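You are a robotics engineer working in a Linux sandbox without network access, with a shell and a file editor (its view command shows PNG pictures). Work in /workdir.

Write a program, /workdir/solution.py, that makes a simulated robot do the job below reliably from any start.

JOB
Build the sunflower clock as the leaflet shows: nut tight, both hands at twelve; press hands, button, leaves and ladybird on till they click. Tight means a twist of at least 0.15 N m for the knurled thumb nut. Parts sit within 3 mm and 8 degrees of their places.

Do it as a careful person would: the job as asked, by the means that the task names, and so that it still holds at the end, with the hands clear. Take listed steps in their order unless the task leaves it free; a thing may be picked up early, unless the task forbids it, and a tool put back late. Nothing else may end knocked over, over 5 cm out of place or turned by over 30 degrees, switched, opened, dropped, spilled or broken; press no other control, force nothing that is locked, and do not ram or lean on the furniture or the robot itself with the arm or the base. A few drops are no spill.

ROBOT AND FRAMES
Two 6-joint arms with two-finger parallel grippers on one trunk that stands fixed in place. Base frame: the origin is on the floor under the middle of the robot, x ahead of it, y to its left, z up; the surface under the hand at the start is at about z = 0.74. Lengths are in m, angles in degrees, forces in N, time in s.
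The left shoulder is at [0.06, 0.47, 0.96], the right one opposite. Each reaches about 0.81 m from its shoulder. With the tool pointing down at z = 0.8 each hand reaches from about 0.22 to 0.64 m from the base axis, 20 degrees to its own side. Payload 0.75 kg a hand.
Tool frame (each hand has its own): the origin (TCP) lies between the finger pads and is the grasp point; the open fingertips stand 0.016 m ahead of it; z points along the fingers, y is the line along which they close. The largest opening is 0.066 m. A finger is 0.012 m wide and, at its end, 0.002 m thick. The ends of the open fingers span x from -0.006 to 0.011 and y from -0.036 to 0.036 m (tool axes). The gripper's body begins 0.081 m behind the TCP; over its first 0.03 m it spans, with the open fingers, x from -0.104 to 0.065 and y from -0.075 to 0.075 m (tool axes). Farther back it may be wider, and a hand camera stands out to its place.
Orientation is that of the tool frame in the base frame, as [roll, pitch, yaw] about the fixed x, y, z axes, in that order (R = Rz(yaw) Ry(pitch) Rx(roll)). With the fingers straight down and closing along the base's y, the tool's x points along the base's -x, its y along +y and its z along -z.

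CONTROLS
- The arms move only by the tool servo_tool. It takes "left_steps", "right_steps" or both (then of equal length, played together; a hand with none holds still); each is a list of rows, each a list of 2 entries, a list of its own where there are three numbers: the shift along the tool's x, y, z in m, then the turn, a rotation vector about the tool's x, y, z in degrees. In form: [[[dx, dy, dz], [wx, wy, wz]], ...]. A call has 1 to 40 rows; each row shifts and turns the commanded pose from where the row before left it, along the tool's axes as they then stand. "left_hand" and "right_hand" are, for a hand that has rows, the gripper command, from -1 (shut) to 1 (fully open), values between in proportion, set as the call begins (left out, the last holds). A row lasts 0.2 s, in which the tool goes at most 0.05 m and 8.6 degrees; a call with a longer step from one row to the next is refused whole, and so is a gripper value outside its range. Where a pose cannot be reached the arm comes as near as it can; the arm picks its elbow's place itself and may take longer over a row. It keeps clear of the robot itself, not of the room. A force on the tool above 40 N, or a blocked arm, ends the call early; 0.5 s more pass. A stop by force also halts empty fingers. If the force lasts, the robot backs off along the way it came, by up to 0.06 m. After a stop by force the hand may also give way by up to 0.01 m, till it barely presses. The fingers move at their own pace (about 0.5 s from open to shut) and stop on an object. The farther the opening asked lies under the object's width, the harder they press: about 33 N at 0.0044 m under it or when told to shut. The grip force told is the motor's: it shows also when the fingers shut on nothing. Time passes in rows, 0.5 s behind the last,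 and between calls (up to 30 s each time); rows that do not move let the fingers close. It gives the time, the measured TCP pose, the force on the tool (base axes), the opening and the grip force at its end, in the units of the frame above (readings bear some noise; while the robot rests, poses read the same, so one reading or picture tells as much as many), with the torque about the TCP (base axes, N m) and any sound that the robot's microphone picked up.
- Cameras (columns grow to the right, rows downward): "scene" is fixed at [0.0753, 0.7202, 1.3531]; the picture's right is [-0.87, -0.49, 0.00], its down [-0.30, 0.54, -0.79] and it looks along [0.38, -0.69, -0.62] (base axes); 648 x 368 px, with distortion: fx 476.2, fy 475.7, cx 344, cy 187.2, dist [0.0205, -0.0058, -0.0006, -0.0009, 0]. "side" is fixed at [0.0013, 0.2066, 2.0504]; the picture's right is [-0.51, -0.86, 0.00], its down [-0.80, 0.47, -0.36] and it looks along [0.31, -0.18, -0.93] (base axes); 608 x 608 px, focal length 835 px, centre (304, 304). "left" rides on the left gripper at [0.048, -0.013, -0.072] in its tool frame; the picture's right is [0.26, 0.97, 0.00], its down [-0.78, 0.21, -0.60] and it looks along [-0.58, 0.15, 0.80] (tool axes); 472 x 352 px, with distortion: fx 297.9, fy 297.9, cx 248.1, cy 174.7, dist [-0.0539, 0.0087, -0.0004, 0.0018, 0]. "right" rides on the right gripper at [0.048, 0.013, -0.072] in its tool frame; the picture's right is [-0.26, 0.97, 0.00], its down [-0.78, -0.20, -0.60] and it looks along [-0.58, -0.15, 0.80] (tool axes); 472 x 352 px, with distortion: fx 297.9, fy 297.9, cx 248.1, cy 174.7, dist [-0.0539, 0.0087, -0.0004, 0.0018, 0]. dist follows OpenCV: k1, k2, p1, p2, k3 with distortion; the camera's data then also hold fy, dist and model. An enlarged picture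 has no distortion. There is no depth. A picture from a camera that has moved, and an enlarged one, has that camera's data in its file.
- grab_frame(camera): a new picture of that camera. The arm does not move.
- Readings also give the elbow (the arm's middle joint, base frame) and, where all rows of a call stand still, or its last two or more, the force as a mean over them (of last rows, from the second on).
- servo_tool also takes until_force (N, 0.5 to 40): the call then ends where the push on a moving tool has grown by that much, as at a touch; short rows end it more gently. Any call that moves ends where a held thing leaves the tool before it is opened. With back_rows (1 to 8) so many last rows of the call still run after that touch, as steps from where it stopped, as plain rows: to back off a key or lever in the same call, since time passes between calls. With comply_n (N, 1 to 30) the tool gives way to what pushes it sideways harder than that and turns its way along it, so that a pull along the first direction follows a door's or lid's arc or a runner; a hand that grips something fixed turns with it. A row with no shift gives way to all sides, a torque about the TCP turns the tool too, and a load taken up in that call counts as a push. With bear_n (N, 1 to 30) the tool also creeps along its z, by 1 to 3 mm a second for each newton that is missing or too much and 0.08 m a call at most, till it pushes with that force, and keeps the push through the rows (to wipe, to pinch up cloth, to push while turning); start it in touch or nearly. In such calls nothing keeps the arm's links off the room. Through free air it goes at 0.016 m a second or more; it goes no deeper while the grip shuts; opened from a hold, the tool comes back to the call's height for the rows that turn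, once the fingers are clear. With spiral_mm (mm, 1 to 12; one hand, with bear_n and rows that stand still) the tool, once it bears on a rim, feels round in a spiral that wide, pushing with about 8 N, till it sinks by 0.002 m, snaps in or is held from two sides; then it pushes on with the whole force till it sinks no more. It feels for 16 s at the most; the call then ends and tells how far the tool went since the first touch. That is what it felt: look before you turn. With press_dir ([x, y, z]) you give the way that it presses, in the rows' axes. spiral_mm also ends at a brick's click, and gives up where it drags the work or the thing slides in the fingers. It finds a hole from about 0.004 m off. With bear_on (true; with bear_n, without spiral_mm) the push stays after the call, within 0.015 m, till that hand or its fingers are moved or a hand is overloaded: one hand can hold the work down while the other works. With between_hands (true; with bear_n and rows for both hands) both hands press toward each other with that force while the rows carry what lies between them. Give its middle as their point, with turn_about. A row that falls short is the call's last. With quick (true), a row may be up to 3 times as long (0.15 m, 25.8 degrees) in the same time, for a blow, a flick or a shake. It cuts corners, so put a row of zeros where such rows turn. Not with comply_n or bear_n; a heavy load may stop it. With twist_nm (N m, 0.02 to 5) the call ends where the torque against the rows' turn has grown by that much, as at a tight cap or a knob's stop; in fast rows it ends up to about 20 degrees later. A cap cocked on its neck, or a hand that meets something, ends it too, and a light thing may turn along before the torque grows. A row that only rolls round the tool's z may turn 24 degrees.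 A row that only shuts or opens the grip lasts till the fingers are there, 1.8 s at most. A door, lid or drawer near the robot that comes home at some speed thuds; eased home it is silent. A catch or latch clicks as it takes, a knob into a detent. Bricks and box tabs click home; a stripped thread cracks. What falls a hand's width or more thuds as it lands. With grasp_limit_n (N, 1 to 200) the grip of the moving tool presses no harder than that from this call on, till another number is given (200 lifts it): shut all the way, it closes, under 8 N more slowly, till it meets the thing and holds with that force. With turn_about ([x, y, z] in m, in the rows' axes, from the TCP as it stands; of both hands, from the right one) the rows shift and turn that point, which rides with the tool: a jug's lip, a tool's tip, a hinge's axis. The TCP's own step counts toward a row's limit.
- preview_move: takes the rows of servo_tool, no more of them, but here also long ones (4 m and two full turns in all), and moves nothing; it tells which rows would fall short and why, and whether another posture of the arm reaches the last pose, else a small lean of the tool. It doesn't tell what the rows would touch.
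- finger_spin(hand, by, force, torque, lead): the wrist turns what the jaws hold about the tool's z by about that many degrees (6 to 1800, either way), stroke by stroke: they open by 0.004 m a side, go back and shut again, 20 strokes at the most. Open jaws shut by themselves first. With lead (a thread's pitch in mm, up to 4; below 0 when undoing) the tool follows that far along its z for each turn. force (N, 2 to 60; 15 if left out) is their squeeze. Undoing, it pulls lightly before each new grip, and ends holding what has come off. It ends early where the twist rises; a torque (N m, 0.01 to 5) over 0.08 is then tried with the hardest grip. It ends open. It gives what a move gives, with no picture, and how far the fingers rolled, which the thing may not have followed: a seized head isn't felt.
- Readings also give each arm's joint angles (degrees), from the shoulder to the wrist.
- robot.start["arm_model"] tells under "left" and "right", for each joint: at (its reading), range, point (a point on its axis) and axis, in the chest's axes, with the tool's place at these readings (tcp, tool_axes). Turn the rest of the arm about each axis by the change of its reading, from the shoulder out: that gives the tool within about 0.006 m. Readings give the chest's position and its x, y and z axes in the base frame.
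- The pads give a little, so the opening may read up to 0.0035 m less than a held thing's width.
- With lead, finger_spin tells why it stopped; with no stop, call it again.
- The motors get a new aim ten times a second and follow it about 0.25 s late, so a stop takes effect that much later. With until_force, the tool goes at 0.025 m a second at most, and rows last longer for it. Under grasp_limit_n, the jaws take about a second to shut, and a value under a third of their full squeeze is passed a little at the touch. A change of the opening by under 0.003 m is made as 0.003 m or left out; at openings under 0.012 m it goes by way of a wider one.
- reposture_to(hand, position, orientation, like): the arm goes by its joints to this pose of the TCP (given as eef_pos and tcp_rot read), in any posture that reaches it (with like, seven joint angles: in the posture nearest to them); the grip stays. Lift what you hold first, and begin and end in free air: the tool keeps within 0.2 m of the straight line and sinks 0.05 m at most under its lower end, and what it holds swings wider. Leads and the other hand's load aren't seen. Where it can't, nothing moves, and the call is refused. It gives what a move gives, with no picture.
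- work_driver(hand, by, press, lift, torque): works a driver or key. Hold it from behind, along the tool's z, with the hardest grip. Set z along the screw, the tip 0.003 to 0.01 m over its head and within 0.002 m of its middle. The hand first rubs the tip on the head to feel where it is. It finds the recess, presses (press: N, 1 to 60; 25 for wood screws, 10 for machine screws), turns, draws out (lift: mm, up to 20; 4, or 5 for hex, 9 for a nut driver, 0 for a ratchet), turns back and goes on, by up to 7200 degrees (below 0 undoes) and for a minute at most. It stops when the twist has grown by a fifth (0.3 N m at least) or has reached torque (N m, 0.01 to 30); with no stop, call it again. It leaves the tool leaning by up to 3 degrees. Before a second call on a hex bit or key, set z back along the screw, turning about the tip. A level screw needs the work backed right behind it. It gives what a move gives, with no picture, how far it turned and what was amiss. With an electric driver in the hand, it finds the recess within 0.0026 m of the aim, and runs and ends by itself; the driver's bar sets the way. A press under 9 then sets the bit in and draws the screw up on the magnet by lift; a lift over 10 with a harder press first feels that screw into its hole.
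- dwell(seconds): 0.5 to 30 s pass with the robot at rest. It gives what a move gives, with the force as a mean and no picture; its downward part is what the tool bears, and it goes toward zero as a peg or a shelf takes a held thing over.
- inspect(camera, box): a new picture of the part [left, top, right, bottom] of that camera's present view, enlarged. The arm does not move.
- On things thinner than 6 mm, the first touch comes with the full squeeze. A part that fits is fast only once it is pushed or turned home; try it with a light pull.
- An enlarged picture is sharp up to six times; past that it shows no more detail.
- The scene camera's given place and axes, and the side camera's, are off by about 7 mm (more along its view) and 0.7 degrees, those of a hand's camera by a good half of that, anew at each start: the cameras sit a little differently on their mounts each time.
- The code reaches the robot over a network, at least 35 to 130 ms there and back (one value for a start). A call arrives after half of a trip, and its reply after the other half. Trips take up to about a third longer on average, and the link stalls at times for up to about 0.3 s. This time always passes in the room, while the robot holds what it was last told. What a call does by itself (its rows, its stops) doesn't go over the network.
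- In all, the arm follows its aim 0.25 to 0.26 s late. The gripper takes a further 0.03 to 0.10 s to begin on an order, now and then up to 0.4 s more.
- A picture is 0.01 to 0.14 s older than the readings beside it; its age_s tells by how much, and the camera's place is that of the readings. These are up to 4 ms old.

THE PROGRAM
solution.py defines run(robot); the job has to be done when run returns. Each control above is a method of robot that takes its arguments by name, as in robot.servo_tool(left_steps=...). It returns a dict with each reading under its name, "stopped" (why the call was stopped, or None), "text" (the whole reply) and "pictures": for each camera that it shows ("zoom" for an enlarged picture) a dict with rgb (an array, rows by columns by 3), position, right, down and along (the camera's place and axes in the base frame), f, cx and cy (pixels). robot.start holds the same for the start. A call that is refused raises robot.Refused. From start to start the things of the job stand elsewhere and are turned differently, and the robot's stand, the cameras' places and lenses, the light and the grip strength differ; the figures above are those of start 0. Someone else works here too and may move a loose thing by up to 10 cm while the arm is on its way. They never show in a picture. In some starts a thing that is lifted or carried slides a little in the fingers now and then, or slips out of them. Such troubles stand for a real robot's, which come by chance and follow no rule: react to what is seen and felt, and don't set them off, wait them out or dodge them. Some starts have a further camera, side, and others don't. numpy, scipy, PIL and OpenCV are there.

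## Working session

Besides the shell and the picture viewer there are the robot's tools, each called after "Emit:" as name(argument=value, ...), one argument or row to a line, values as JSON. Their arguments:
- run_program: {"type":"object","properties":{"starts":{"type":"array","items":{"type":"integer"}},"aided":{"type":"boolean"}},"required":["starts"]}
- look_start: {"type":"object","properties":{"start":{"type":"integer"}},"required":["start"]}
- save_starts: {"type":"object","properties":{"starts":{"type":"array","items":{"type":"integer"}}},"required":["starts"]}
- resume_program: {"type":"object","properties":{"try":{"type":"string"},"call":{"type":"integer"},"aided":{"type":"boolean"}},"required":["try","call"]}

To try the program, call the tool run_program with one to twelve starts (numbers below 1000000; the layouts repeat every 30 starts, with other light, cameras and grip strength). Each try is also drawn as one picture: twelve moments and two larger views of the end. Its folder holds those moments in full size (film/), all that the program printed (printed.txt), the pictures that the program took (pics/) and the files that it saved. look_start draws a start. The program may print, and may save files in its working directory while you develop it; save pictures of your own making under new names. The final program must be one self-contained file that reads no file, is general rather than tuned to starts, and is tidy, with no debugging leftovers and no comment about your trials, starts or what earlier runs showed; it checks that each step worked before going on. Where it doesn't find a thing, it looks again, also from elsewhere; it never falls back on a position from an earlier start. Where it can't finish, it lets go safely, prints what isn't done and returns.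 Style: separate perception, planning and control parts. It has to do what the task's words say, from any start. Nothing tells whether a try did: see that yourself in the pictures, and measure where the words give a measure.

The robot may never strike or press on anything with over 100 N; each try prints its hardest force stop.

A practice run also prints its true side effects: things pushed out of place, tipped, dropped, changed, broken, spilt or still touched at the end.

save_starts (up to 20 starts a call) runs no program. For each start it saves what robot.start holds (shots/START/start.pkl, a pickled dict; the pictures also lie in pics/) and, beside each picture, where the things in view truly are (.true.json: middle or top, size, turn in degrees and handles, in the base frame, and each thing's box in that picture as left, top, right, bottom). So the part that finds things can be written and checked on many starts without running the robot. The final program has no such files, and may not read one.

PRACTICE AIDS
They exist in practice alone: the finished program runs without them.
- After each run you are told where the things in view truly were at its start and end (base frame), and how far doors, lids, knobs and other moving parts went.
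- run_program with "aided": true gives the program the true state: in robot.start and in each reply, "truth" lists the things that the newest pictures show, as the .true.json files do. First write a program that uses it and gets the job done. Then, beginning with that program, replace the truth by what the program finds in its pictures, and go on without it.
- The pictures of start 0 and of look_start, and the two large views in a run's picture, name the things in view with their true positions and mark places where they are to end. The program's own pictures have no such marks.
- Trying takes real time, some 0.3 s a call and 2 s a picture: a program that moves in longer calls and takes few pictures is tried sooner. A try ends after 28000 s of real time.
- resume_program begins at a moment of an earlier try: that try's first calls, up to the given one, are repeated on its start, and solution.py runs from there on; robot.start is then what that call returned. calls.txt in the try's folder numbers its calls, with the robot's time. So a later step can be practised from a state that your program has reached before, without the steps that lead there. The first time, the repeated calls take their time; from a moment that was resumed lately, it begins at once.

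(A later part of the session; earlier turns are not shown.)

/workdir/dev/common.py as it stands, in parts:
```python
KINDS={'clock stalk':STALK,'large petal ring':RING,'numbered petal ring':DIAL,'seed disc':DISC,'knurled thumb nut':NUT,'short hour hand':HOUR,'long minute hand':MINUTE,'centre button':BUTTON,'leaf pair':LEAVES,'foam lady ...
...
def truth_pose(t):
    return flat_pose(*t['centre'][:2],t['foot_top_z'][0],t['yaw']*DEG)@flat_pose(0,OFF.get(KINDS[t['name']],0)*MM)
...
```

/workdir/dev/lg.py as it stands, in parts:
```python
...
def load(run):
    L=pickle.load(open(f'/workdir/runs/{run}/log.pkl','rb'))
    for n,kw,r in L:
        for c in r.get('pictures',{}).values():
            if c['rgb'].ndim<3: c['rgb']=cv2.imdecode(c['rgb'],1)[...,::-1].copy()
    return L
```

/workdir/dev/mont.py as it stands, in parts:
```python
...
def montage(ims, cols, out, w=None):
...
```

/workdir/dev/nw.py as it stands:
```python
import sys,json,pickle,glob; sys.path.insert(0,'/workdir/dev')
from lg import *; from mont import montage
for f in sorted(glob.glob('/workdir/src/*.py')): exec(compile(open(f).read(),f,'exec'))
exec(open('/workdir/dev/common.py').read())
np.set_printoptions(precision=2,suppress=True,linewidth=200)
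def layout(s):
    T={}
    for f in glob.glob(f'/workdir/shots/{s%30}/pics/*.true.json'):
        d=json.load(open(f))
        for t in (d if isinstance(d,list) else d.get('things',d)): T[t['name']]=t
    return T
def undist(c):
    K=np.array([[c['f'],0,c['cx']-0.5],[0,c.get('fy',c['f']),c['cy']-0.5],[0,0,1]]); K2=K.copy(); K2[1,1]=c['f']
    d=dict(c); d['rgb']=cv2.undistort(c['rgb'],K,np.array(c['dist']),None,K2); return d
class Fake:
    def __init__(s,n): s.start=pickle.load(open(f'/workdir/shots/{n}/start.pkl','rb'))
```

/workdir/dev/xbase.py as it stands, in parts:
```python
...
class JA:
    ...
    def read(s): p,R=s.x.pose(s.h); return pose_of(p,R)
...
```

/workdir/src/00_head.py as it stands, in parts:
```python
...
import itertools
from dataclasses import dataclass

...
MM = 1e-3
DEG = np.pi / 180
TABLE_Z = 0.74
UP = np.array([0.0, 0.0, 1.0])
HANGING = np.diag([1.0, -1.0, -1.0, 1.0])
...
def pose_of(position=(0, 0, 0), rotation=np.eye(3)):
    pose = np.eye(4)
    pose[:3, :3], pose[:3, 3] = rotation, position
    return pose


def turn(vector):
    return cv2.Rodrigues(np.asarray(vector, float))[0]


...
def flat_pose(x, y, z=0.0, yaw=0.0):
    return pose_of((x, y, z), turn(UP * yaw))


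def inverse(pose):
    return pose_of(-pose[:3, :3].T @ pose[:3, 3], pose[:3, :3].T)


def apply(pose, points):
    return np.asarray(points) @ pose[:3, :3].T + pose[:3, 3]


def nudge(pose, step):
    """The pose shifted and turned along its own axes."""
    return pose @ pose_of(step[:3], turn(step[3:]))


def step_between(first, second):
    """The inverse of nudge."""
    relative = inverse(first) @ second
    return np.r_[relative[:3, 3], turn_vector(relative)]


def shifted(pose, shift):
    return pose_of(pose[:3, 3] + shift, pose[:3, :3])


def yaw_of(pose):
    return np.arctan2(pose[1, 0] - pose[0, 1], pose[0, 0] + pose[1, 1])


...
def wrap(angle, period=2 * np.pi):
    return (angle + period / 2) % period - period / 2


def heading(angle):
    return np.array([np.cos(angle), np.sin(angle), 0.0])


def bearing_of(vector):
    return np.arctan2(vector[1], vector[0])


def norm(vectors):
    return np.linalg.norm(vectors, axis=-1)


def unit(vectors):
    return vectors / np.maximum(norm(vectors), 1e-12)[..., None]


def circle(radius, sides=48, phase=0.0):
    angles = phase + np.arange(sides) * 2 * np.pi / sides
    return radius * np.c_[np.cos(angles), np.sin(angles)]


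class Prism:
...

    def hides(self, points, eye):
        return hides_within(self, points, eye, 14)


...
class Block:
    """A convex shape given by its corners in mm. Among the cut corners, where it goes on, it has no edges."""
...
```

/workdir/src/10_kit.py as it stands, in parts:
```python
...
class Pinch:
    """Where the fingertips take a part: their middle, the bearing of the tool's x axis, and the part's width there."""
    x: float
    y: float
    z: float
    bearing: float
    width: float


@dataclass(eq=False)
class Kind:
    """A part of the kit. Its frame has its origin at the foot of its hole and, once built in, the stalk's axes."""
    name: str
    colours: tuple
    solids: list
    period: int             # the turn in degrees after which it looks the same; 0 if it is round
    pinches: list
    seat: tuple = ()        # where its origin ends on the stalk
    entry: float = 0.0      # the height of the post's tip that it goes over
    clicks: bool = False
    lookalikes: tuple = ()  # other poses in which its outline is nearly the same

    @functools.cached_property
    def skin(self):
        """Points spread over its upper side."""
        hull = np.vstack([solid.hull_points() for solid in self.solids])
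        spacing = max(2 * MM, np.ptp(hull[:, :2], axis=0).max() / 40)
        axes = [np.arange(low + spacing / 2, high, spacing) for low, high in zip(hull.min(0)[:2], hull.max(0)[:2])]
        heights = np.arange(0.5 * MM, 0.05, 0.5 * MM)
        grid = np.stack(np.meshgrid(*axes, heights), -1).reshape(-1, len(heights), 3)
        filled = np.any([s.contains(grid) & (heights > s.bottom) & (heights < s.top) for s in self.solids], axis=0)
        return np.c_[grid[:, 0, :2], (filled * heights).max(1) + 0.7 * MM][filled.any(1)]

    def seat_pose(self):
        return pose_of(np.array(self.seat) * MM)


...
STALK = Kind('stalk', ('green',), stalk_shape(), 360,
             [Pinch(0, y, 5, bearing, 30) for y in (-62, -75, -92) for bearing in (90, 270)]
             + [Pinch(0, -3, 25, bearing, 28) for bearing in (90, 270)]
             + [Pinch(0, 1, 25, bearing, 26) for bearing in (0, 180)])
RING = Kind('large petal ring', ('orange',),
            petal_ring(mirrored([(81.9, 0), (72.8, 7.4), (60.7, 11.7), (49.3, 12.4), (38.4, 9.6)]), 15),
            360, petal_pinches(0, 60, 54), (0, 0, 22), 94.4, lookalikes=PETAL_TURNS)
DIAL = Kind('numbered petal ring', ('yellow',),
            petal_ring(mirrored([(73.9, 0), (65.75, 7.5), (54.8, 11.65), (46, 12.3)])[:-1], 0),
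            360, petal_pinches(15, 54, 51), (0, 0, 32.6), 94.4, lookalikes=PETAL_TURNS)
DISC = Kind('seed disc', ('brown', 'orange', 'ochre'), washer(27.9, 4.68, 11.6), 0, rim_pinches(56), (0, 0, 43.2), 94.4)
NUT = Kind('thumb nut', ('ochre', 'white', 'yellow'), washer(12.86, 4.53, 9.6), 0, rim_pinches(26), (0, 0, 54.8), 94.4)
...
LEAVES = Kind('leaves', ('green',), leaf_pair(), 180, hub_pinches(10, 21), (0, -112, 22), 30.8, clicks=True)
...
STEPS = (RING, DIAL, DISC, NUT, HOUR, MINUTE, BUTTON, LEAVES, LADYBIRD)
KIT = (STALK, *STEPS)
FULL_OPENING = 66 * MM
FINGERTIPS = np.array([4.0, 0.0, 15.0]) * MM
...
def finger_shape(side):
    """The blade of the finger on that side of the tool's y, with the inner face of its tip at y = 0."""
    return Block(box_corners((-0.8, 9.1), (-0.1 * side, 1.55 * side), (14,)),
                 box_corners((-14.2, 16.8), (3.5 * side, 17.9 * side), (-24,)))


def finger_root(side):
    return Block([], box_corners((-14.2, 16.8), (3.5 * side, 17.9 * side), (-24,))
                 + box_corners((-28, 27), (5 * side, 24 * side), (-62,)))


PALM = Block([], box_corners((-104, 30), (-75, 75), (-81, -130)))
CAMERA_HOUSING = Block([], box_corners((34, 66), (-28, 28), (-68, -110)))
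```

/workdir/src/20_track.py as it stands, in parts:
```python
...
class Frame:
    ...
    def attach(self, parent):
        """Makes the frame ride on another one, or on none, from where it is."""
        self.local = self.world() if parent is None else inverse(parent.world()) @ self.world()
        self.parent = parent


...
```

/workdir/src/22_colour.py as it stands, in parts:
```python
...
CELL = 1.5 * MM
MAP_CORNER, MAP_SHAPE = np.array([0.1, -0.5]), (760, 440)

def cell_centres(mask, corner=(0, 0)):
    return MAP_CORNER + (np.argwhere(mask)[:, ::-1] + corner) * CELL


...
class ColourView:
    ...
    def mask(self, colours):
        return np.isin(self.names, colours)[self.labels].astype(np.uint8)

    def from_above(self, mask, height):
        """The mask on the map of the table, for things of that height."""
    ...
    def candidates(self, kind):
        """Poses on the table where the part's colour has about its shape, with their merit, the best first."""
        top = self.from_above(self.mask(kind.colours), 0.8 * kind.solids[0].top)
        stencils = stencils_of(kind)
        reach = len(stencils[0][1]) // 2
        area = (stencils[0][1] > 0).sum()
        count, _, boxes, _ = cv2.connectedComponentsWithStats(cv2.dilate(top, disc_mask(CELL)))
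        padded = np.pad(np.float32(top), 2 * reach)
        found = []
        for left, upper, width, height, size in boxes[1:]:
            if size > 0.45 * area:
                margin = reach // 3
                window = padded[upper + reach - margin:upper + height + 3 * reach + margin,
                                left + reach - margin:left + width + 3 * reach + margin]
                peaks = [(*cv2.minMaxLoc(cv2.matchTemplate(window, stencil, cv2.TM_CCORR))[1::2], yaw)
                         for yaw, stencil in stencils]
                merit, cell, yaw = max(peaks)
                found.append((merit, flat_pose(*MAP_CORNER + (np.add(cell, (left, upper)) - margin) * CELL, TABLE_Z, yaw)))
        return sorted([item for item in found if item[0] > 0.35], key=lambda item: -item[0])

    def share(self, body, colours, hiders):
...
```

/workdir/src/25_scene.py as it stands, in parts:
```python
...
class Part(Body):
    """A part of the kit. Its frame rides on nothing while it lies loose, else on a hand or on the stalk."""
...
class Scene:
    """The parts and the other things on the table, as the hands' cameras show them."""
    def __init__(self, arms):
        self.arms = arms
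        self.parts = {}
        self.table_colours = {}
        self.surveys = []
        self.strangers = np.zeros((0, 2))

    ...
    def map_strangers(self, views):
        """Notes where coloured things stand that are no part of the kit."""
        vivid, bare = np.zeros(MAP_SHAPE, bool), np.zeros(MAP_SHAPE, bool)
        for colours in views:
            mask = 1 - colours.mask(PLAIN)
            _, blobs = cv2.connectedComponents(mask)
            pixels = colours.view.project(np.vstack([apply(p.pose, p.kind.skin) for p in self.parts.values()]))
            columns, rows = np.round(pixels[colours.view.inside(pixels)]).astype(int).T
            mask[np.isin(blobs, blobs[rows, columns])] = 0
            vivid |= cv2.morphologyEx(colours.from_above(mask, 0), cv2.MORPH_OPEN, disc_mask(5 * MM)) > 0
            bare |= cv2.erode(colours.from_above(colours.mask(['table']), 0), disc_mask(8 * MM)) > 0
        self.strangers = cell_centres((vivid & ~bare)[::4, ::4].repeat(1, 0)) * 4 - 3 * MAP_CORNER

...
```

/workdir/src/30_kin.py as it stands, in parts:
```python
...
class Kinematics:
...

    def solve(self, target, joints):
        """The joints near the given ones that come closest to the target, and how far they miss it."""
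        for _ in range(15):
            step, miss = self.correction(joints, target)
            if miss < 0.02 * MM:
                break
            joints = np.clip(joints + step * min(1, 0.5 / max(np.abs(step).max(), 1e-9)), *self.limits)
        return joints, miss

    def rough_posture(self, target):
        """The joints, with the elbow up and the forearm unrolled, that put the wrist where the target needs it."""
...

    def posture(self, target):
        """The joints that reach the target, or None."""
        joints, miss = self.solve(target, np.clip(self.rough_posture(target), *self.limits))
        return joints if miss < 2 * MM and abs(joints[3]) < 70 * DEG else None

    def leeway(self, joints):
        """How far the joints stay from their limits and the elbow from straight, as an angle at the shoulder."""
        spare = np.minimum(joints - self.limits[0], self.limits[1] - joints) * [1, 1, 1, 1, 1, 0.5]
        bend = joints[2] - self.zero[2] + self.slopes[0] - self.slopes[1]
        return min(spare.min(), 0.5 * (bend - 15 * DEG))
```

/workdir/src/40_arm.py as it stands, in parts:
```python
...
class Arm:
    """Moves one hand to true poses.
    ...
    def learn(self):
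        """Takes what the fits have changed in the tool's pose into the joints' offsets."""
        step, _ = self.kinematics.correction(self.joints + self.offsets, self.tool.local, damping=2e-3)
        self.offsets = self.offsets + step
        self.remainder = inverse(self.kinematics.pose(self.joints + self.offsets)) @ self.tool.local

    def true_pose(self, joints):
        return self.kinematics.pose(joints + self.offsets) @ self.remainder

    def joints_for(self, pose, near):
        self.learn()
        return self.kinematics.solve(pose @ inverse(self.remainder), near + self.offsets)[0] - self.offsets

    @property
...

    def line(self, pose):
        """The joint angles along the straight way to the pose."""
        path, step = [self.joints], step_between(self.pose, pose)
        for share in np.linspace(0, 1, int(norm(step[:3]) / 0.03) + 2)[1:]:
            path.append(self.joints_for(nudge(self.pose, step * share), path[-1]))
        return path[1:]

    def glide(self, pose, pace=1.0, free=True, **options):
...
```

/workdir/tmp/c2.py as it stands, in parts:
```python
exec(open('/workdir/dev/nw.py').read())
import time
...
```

View /workdir/tmp/a.png

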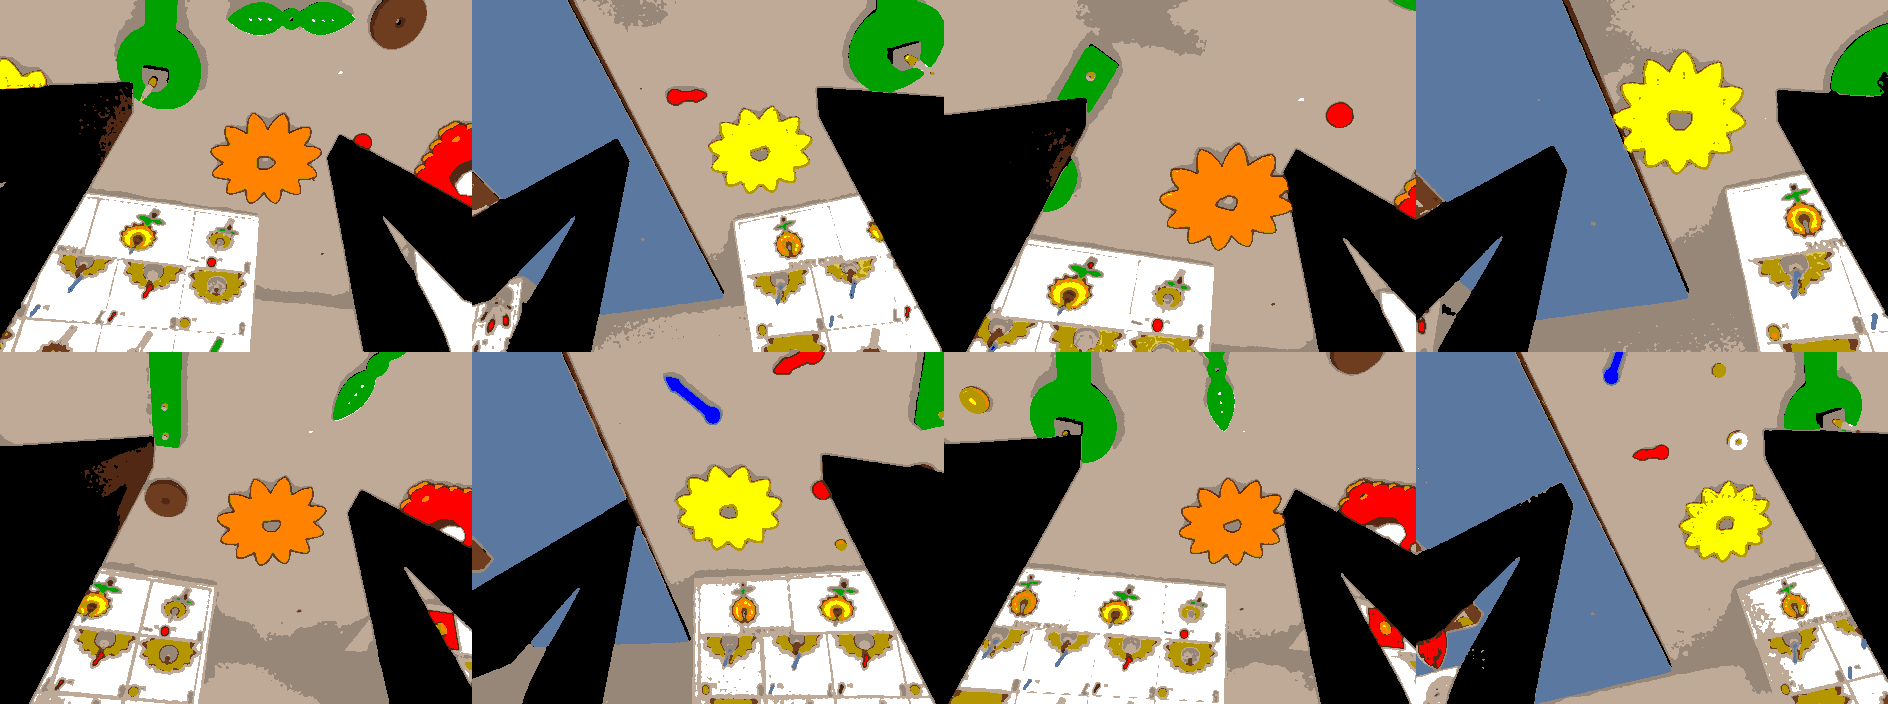

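```bash
cd /workdir && python3 - <<'E'
s=open('/workdir/src/10_kit.py').read()
s=s.replace("('brown', 'orange', 'ochre')","('brown',)")
open('/workdir/src/10_kit.py','w').write(s)
s=open('/workdir/src/22_colour.py').read()
s=s.replace('''        return sorted([item for item in found if item[0] > 0.35], key=lambda item: -item[0])
''','''        paper = cv2.blur(np.float32(self.from_above(self.mask(['white']), 0)), (35, 35))
        found = [item for item in found if item[0] > 0.35 and look_up(paper, item[1][:3, 3]) < 0.35]
        return sorted(found, key=lambda item: -item[0])
''').replace('''def cell_centres(mask, corner=(0, 0)):
    return MAP_CORNER + (np.argwhere(mask)[:, ::-1] + corner) * CELL
''','''def cells_of(points):
    """Rows and columns on the map of the table."""
    cells = np.clip(np.round((points[..., :2] - MAP_CORNER) / CELL).astype(int), 0, np.array(MAP_SHAPE[::-1]) - 1)
    return cells[..., 1], cells[..., 0]


def look_up(table_map, points):
    return table_map[cells_of(points)]
''').replace("found.append((merit, flat_pose(*MAP_CORNER + (np.add(cell, (left, upper)) - margin) * CELL, TABLE_Z, yaw)))","place = MAP_CORNER + (np.add(cell, (left, upper)) - margin) * CELL\n                found.append((merit, flat_pose(*place, TABLE_Z, yaw)))")
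open('/workdir/src/22_colour.py','w').write(s)
s=open('/workdir/src/25_scene.py').read()
s=s.replace("self.strangers = cell_centres((vivid & ~bare)[::4, ::4].repeat(1, 0)) * 4 - 3 * MAP_CORNER","self.strangers = MAP_CORNER + np.argwhere((vivid & ~bare)[::3, ::3])[:, ::-1] * 3 * CELL")
s=s.replace("        self.surveys = []\n","")
open('/workdir/src/25_scene.py','w').write(s)
s=open('/workdir/src/00_head.py').read()
s=s.replace('''    def hides(self, points, eye):
        outside =''','''    def distance(self, points):
        return (points @ self.planes[:, :3].T + self.planes[:, 3]).max(1)

    def hides(self, points, eye):
        outside =''')
open('/workdir/src/00_head.py','w').write(s)
E
cat > src/35_plan.py <<'E'


# =============================================================================
# Planning: grips, places and ways
# =============================================================================

@dataclass
class Move:
    """One arm takes a part and sets it down at the goal, a pose on the table or on the stalk."""
    cost: float
    arm: object
    pinch: Pinch
    hold: np.ndarray        # the tool's pose in the part's frame
    goal: np.ndarray = None


def hold_of(pinch, tilt):
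    """The tool's pose in the part's frame; a tilt leans the camera's side down, which lengthens the reach."""
    over = flat_pose(*np.array([pinch.x, pinch.y, pinch.z]) * MM, pinch.bearing * DEG)
    lean = pose_of(np.sin(tilt * DEG) * np.array([-4, 0, 5]) * MM, turn((0, tilt * DEG, 0)))
    return over @ lean @ HANGING @ pose_of(-FINGERTIPS)


def opening_for(pinch):
    return min(pinch.width * MM + 18 * MM, FULL_OPENING)


def footprint(kind, pose):
    return apply(pose, kind.rim)


def clock_footprint(pose):
    """The table that the finished clock covers."""
    return np.vstack([footprint(STALK, pose)] + [footprint(kind, pose @ kind.seat_pose()) for kind in (RING, LEAVES)])


def room_map(point_sets):
    """For each cell of the table, how far it is from the nearest of the points."""
    free = np.ones(MAP_SHAPE, np.uint8)
    for points in point_sets:
        free[cells_of(points)] = 0
    return cv2.distanceTransform(free, cv2.DIST_L2, 5) * CELL


def shortfall(value, wanted, step):
    return (np.maximum(wanted - value, 0) / step) ** 2


def cheapest(moves):
    return min((move for move in moves if np.isfinite(move.cost)), key=lambda move: move.cost, default=None)


class Planner:
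    """Chooses where the clock is built, which hand takes a part and how, and where parts wait.

    It only uses the table within the outline of where the kit lay at first, and takes a leaning card to stand
    right behind that.
    """
    FINGERS = {side: (finger_shape(side), finger_root(side)) for side in (-1, 1)}
    EASY_REACH = 0.54
    STRANGER_HEIGHTS = (0.02, 0.04, 0.06)
    CLOCK_MARGIN = 20 * MM

    def __init__(self, scene):
        self.scene, self.arms = scene, scene.arms
        points = np.vstack([footprint(part.kind, part.pose)[:, :2] for part in scene.parts.values()])
        self.area = ConvexHull(points).equations
        ys = np.arange(-0.45, 0.6, 0.015)
        far = self.area[self.area[:, 0] > 0.7]
        xs = (-(np.outer(ys, far[:, 1]) + far[:, 2]) / far[:, 0]).min(1).clip(0.55, points[:, 0].max()) + 0.025
        self.card = np.vstack([np.c_[xs + 0.5 * h, ys, np.full(len(ys), TABLE_Z + h)] for h in np.arange(0, 0.27, 0.02)])
        self.site = None

    # -- what a pose costs ------------------------------------------------------------------------------------------

    def obstacles(self, without=None):
        strangers = self.scene.strangers
        columns = [np.c_[strangers, np.full(len(strangers), TABLE_Z + h)] for h in self.STRANGER_HEIGHTS]
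        parts = [footprint(part.kind, part.pose) for part in self.scene.parts.values() if part is not without]
        return np.vstack([self.card, *columns, *parts])

    def clearance(self, pose, opening, obstacles):
        """How far the hand at that pose stays from the obstacles, and its body from the table."""
        points = apply(inverse(pose), obstacles[norm(obstacles - pose[:3, 3]) < 0.2])
        gaps = [apply(pose, block.corners)[:, 2] - TABLE_Z + 5 * MM for block in (PALM, CAMERA_HOUSING)]
        gaps += [block.distance(points) for block in (PALM, CAMERA_HOUSING)]
        for side, blocks in self.FINGERS.items():
            gaps += [block.distance(points - [0, side * opening / 2, 0]) for block in blocks]
        return np.concatenate(gaps).min()

    @staticmethod
    def strain(arm, pose):
        """Grows as the arm nears the end of its reach or has to roll its forearm."""
        joints = arm.kinematics.rough_posture(pose) - arm.offsets * [0, 1, 1, 0, 0, 0]
        leeway = arm.kinematics.leeway(joints)
        sideways = abs(pose[:3, 2] @ heading(bearing_of(pose[:3, 3] - arm.kinematics.shoulder) + np.pi / 2))
        roll = np.arctan2(sideways, abs(np.sin(joints[4])) + 0.1)
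        if leeway < -1 * DEG or roll > 55 * DEG:
            return np.inf
        return shortfall(leeway, 15 * DEG, 6 * DEG) + shortfall(leeway, 5 * DEG, 2 * DEG) + (roll / (40 * DEG)) ** 2

    def cost(self, arm, pose, opening, obstacles):
        strain = self.strain(arm, pose)
        if np.isinf(strain):
            return strain
        clearance = self.clearance(pose, opening, obstacles)
        return strain + shortfall(clearance, 14 * MM, 8 * MM) + shortfall(clearance, 3 * MM, 2 * MM)

    def grips(self, part, tilts):
        """The ways to take the part, the best first."""
        obstacles, moves = self.obstacles(part), []
        for arm, pinch, tilt in itertools.product(self.arms, part.kind.pinches, tilts):
            hold = hold_of(pinch, tilt)
            cost = self.cost(arm, part.pose @ hold, opening_for(pinch), obstacles) + (tilt / 25) ** 2 + pinch.cost
            if np.isfinite(cost):
                moves.append(Move(cost, arm, pinch, hold))
        return sorted(moves, key=lambda move: move.cost)

    def transfer(self, part, goals, tilts):
        """The best way to bring the part to one of the goals with a single grip."""
        obstacles, grips, moves = self.obstacles(part), self.grips(part, tilts), []
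        for arm in self.arms:
            for grip in [grip for grip in grips if grip.arm is arm][:1 if part.kind.period == 0 else None]:
                moves += [replace(grip, goal=goal, cost=grip.cost + self.cost(
                    arm, goal @ grip.hold, grip.pinch.width * MM + 6 * MM, obstacles)) for goal in goals]
        return cheapest(moves)

    def mounting(self, part):
        """The best way to take the part and put it on the stalk."""
        seat = self.scene.parts[STALK].pose @ part.kind.seat_pose()
        goals = [seat @ flat_pose(0, 0, 0, angle * DEG) for angle in range(0, 360, part.kind.period or 15)]
        return self.transfer(part, goals, (0, 12, 22) if part.kind in (RING, DIAL) else (0,))

    # -- places on the table ----------------------------------------------------------------------------------------

    def overhang(self, points):
        return (points[..., :2] @ self.area[:, :2].T + self.area[:, 2]).max((-1, -2))

    def in_the_way(self, points, margin, without):
        room = room_map([points])
        return [part for part in self.scene.parts.values() if part not in without and part.frame.parent is None
                and look_up(room, footprint(part.kind, part.pose)).min() < margin]

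    def choose_site(self):
        """Where the stalk is to lie: both hands reach straight down on its shaft, its stem points to the leaves' side."""
        stalk = self.scene.parts[STALK]
        side = 1 if LEAVES not in self.scene.parts else np.sign(self.scene.parts[LEAVES].pose[1, 3])
        rooms = {part: room_map([footprint(part.kind, part.pose)])
                 for part in self.scene.parts.values() if part is not stalk}
        strangers = room_map([self.scene.strangers])

        def cost(pose):
            reach = max(norm((pose[:3, 3] - arm.kinematics.shoulder)[:2]) for arm in self.arms)
            stem = side * wrap(yaw_of(pose) - np.pi / 2)
            covered = clock_footprint(pose)
            moved = sum(1 + (part.radius / 0.05) ** 2 for part, room in rooms.items()
                        if look_up(room, covered).min() < self.CLOCK_MARGIN)
            return (shortfall(-reach, -0.525, 0.02) + (wrap(stem - 110 * DEG) / (40 * DEG)) ** 4 + moved
                    + shortfall(-self.overhang(footprint(STALK, pose)), -5 * MM, 7 * MM)
                    + shortfall(look_up(strangers, covered).min(), 0.03, 5 * MM) + (pose is not stalk.pose))

        sites = [flat_pose(x, y, TABLE_Z, side * stem * DEG + np.pi / 2) for x in np.arange(0.27, 0.395, 0.01)
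                 for y in np.arange(-0.05, 0.055, 0.01) for stem in range(70, 151, 10)]
        self.site = min([stalk.pose, *sites], key=cost)

    def builders(self, kind):
        """The arms that reach the part's place on the clock."""
        seat = (self.site @ kind.seat_pose())[:3, 3] if kind.seat else self.site[:3, 3]
        reaches = {arm: norm((seat - arm.kinematics.shoulder)[:2]) for arm in self.arms}
        return [arm for arm in self.arms if reaches[arm] < max(min(reaches.values()), 0.57) + MM]

    def parking(self, part, reserved=(), may_displace=False):
        """The best way to set the part down at a free place, from which it can be built in or is nearer to that."""
        kind, others = part.kind, [other for other in self.scene.parts.values() if other is not part]
        small = [other for other in others if may_displace and other.radius < 0.04 and other.frame.parent is None]
        kept = [footprint(other.kind, other.pose) for other in others if other not in small]
        kept += [self.scene.strangers, *reserved] + ([clock_footprint(self.site)] if kind is not STALK else [])
        room = room_map(kept)
        small_rooms = [room_map([footprint(other.kind, other.pose)]) for other in small]
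        places = np.array([(x, y, TABLE_Z) for x in np.arange(0.2, 0.65, 0.012) for y in np.arange(-0.35, 0.5, 0.012)])
        places = places[self.overhang(places[:, None]) < 0]
        outline = kind.rim[::max(1, len(kind.rim) // 150)]
        pinches = np.array([(pinch.x, pinch.y, 0) for pinch in kind.pinches]) * MM
        wanted = 0.012 if part.radius > 0.05 else 0.028
        grips, obstacles, moves = self.grips(part, (0, 15, 25, 33, 40, 46, 52)), self.obstacles(part), []
        for arm in self.arms:
            shoulder = arm.kinematics.shoulder
            for grip in [grip for grip in grips if grip.arm is arm][:5]:
                for spin in (0,) if kind.period == 0 else (0, -25, 25):
                    yaws = (yaw_of(part.pose) + spin * DEG + np.arctan2(*(places - shoulder).T[1::-1])
                            - bearing_of(part.pose[:3, 3] - shoulder))
                    turns = Rotation.from_rotvec(np.outer(yaws, UP)).as_matrix()
                    points, fingertips, wrists = (places[:, None] + np.einsum('nij,kj->nki', turns, local) for local in (
                        outline, pinches, [grip.hold[:3, 3] - arm.kinematics.lengths[2] * grip.hold[:3, 2]]))
                    reach = np.min([norm((fingertips - builder.kinematics.shoulder)[..., :2]).min(1)
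                                    for builder in self.builders(kind)], axis=0)
                    gap = look_up(room, points).min(1)
                    costs = (np.maximum(reach - self.EASY_REACH, 0) / 0.01 + shortfall(gap, wanted, 8 * MM)
                             + np.where(gap < 6 * MM, np.inf, 0) + shortfall(-self.overhang(points), 0, 6 * MM)
                             + sum(2.0 * (look_up(other, points).min(1) < wanted) for other in small_rooms)
                             + norm(places - part.pose[:3, 3]) / 0.1)
                    stretch = norm(wrists[:, 0] - shoulder)
                    ranks = costs + shortfall(-stretch, -0.55, 0.015) + shortfall(stretch, 0.3, 0.03)
                    for best in np.argsort(ranks)[:4]:
                        goal = pose_of(places[best], turns[best])
                        cost = self.cost(arm, goal @ grip.hold, opening_for(grip.pinch), obstacles)
                        moves.append(replace(grip, goal=goal, cost=grip.cost + costs[best] + cost))
        return cheapest(moves)

    # -- ways -------------------------------------------------------------------------------------------------------

    def way(self, arm, goal, load=None):
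        """Joint angles that go up, across and down to the goal, as low as is clear of everything."""
        obstacles = self.obstacles(load)
        carried = load and Block(apply(load.frame.local, load.hull) / MM)
        low_points = np.vstack([FINGERTIPS[None]] + ([carried.corners] if load else []))

        def raised(pose, height):
            return shifted(pose, UP * max(0, TABLE_Z + height - apply(pose, low_points)[:, 2].min()))

        def clearance(joints):
            pose = arm.true_pose(joints)
            gap = self.clearance(pose, arm.gap, obstacles)
            return min(gap, carried.distance(apply(inverse(pose), obstacles)).min()) if load else gap

        options = []
        for height, timing in itertools.product((0.045, 0.075, 0.135) if load else (0.135,), (1, 0.35, 3)):
            rise, above = arm.line(raised(arm.pose, height)), raised(goal, height)
            first, last = rise[-1], arm.joints_for(above)
            across = []
            for share in np.linspace(0, 1, int(np.abs((last - first) / [1, 1, 2, 3, 3, 3]).max() / (4 * DEG)) + 2)[1:]:
                joints = first + (last - first) * np.r_[[share] * 5, share ** timing]
                pose = arm.true_pose(joints)
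                level = (1 - share) * arm.true_pose(first)[2, 3] + share * above[2, 3]
                across.append(arm.joints_for(shifted(pose, UP * (level - pose[2, 3])), joints))
            gap = min(clearance(joints) for joints in across)
            options.append((min(gap, 15 * MM), -len(options), rise + across + arm.line(goal, across[-1])))
            if gap >= 15 * MM:
                break
        return max(options)[2]

    @staticmethod
    def lookout(arm, target, distance=0.27, dip=17 * DEG):
        """A pose from which the hand's camera sees the target between the fingers, from its shoulder's side."""
        ray = unit(np.array([0, 0, 0.02]) - arm.camera.local[:3, 3])
        tilt = np.pi / 2 - dip - np.arctan2(-ray[0], ray[2])
        rotation = turn(UP * bearing_of(arm.kinematics.shoulder - target)) @ turn((0, tilt, 0)) @ HANGING[:3, :3]
        return pose_of(target - rotation @ (arm.camera.local[:3, 3] + distance * ray), rotation)
E
python3 - <<'E'
s=open('/workdir/src/10_kit.py').read()
s=s.replace('''    width: float

''','''    width: float
    cost: float = 0.0

''').replace('''    def seat_pose(self):''','''    @functools.cached_property
    def rim(self):
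        """Its skin, and points all along its upper edges."""
        edges = [solid.edges(np.array([0.3, 0, 1.0]), 3 * MM)[0] for solid in self.solids]
        return np.vstack([self.skin[::2], *edges])

    def seat_pose(self):''').replace("Pinch(0, -3, 25, bearing, 28)","Pinch(0, -3, 25, bearing, 28, 3)").replace("Pinch(0, 1, 25, bearing, 26)","Pinch(0, 1, 25, bearing, 26, 3)").replace("Pinch(0, y, 5, bearing, 30)","Pinch(0, y, 5, bearing, 30, -y / 40)")
open('/workdir/src/10_kit.py','w').write(s)
s=open('/workdir/src/00_head.py').read()
s=s.replace("import dataclass","import dataclass, replace")
open('/workdir/src/00_head.py','w').write(s)
s=open('/workdir/src/40_arm.py').read()
s=s.replace('''    def joints_for(self, pose, near):
        self.learn()
        return self.kinematics.solve(pose @ inverse(self.remainder), near + self.offsets)[0] - self.offsets
''','''    def joints_for(self, pose, near=None):
        """The joint readings at which the tool truly has that pose, or comes nearest to it."""
        self.learn()
        pose = pose @ inverse(self.remainder)
        near = self.kinematics.rough_posture(pose) if near is None else near + self.offsets
        return self.kinematics.solve(pose, near, self.offsets)[0] - self.offsets
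''').replace('''    def line(self, pose):
        """The joint angles along the straight way to the pose."""
        path, step = [self.joints], step_between(self.pose, pose)
        for share in np.linspace(0, 1, int(norm(step[:3]) / 0.03) + 2)[1:]:
            path.append(self.joints_for(nudge(self.pose, step * share), path[-1]))
        return path[1:]
''','''    def line(self, pose, start=None):
        """The joint angles along the straight way to the pose."""
        self.learn()
        path = [self.joints if start is None else start]
        origin = self.true_pose(path[0])
        step = step_between(origin, pose)
        for share in np.linspace(0, 1, int(norm(step[:3]) / 0.03) + 2)[1:]:
            path.append(self.joints_for(nudge(origin, step * share), path[-1]))
        return path[1:]
''')
open('/workdir/src/40_arm.py','w').write(s)
s=open('/workdir/src/30_kin.py').read()
s=s.replace("def solve(self, target, joints):","def solve(self, target, joints, offsets=0.0):").replace("1e-9)), *self.limits)\n        return joints, miss","1e-9)),\n                             *self.limits + offsets)\n        return joints, miss")
a=s.index('    def posture('); b=s.index('    def leeway')
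s=s[:a]+s[b:]
open('/workdir/src/30_kin.py','w').write(s)
E
cat > tmp/p1.py <<'E'
exec(open('/workdir/dev/nw.py').read())
import time
COL=dict(zip(KIT,[(0,140,0),(0,120,255),(0,220,220),(30,60,110),(150,150,150),(0,0,255),(255,0,0),(0,160,200),(100,220,100),(80,0,180)]))
ims=[]
for s in map(int,sys.argv[1:]) if sys.argv[1:] else range(30):
    t0=time.time(); r=Fake(s); arms=[Arm(r,h) for h in ('left','right')]; sc=Scene(arms); T=layout(s)
    for n,t in T.items():
        if n in KINDS: sc.parts[KINDS[n]]=Part(KINDS[n],truth_pose(t))
    sc.strangers=np.vstack([np.zeros((0,2))]+[circle(t['size'][0]/2,16)+t['centre'][:2] for n,t in T.items() if n not in KINDS and n!='leaflet'])
    pl=Planner(sc); pl.choose_site(); log=[]
    im=np.full((240,380,3),255,np.uint8)
    def px(p): p=np.atleast_2d(p); return np.int32(np.c_[(0.6-p[:,1])*380,(0.76-p[:,0])*380])
    def show(p,fill):
        for so in p.solids:
            l=so.loops[0] if isinstance(so,Prism) else circle(so.profile[0,0])+so.centre[:2]
            q=[px(apply(p.pose,np.c_[l,0*l[:,0]]))]
            cv2.fillPoly(im,q,COL[p.kind]) if fill else cv2.polylines(im,q,True,COL[p.kind])
    for p in sc.parts.values(): show(p,False)
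    def do(p,m,tag=''):
        if m is None: log.append(f'{p.kind.name} NONE'); return False
        t=np.arccos(-m.hold[2,2])/DEG; log.append(f'{tag}{p.kind.name.split()[0][:4]}:{m.arm.side[0]}{t:.0f}/{m.cost:.0f}'); cv2.line(im,tuple(px(p.pose[:3,3])[0]),tuple(px(m.goal[:3,3])[0]),(0,0,0)); p.frame.local=m.goal; return True
    def relay(p):
        m=pl.parking(p,may_displace=p.radius>0.05)
        if m:
            fp=footprint(p.kind,m.goal)
            for b in pl.in_the_way(fp,0.008,[p]): do(b,pl.parking(b,[fp]),'x')
        return do(p,m)
    st=sc.parts[STALK]
    for b in pl.in_the_way(clock_footprint(pl.site),pl.CLOCK_MARGIN,[st]): relay(b)
    for k in range(3):
        if st.pose is pl.site: break
        m=pl.transfer(st,[pl.site],(0,15,25,33))
        if m and m.cost<14: do(st,m,'S')
        else: relay(st)
    for k in STEPS:
        p=sc.parts[k]
        for i in range(4):
            m=pl.mounting(p)
            if m and m.cost<7+2*i: break
            relay(p)
        show(p,True)
        if m is None: log.append(k.name+' FAIL'); continue
        if m.cost>4: log.append(f'[{k.name[:4]} {m.cost:.0f}]')
        p.frame.local=m.goal; p.frame.attach(st.frame)
    show(st,True); cv2.putText(im,str(s),(4,16),0,0.5,(0,0,0)); cv2.rectangle(im,(0,0),(379,239),(0,0,0)); ims.append(im)
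    print(s,pl.site[:2,3],round(yaw_of(pl.site)/DEG-90)%360,' '.join(log),f'{time.time()-t0:.0f}s',flush=True)
montage(ims,5,'tmp/a.png')
E
time python3 tmp/p1.py
```

```text
0 [ 0.28 -0.02] 90 thum:r0/0 butt:r0/1 Sstal:l0/2 2s
1 [ 0.27 -0.02] 100 thum:r0/1 Sstal:l0/2 minu:r33/4 3s
2 [0.36 0.  ] 100 Sstal:l0/2 seed:l25/4 thum:l40/6 2s
3 [0.3 0. ] 100 thum:r0/0 butt:r0/1 Sstal:l0/2 seed:l25/2 2s
4 [0.33 0.  ] 80 seed:r0/1 Sstal:r15/4 2s
5 [0.33 0.  ] 100 lady:l0/1 Sstal:l0/2 seed:r25/2 2s
6 [0.32 0.  ] 90 seed:l0/1 lady:l0/1 Sstal:l15/3 thum:r15/1 butt:r33/3 2s
7 [0.36 0.  ] 100 hour:r15/2 Sstal:l0/2 seed:l40/4 [thum 6] 2s
8 [0.3 0. ] 110 thum:r0/1 hour:r0/1 Sstal:l0/2 seed:l15/1 butt:l52/10 lady:r25/4 3s
9 [0.29 0.  ] 100 hour:r0/1 butt:r0/1 Sstal:l0/2 [hour 4] lady:l25/3 2s
10 [0.27 0.02] 90 seed:l0/1 Sstal:l0/2 lady:l25/2 2s
11 [ 0.29 -0.01] 80 butt:r0/1 lady:l0/1 Sstal:l0/2 2s
12 [0.3  0.02] 90 thum:l0/1 Sstal:l0/2 1s
13 [0.38 0.  ] 110 thum:l0/2 hour:r0/2 butt:r0/3 Sstal:l0/2 numb:r15/5 [numb 7] seed:l33/3 [minu 5] 4s
14 [0.27 0.  ] 100 hour:r0/0 butt:l0/2 Sstal:l0/2 lady:l25/2 3s
15 [0.31 0.  ] 100 seed:l0/0 thum:r0/1 Sstal:l0/2 2s
16 [0.27 0.02] 100 thum:l0/1 hour:r0/1 Sstal:l0/2 2s
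17 [0.3 0. ] 100 thum:l0/1 hour:r0/1 Sstal:l0/2 2s
18 [0.28 0.  ] 90 Sstal:l0/2 seed:l15/1 butt:l46/6 2s
19 [0.32 0.  ] 100 seed:l0/0 butt:r0/1 Sstal:l15/2 2s
20 [0.32 0.  ] 90 seed:l0/1 Sstal:l0/2 butt:l33/4 lady:l25/2 2s
21 [0.3 0. ] 100 leav:l0/1 Sstal:l0/2 thum:l40/6 3s
22 [ 0.27 -0.01] 110 thum:r0/1 lady:l0/0 Sstal:l0/2 butt:l15/1 2s
23 [0.28 0.  ] 110 seed:l0/2 minu:r0/1 Sstal:l0/2 3s
24 [0.39 0.  ] 100 seed:l0/0 thum:r0/1 Sstal:l15/2 [numb 7] butt:r15/3 lady:l40/5 2s
25 [0.35 0.  ] 90 xlady:l15/2 leav:l15/8 Sstal:l15/3 seed:r46/11 butt:r15/1 3s
26 [0.37 0.  ] 70 seed:l0/1 butt:r0/0 Sstal:l25/5 lady:r15/16 lady:r15/15 lady:r15/15 lady:r15/15 ladybird FAIL 3s
27 [0.34 0.  ] 110 seed:l0/0 hour:r0/1 lady:l0/2 Sstal:l0/3 thum:l33/4 3s
28 [0.38 0.  ] 110 thum:l15/2 butt:l0/1 Sstal:l25/6 2s
29 [0.35 0.  ] 100 seed:l0/2 hour:r0/0 lady:l0/2 Sstal:l0/2 [thum 6] 3s
real	1m9.203s
user	1m5.617s
sys	0m3.698s
```

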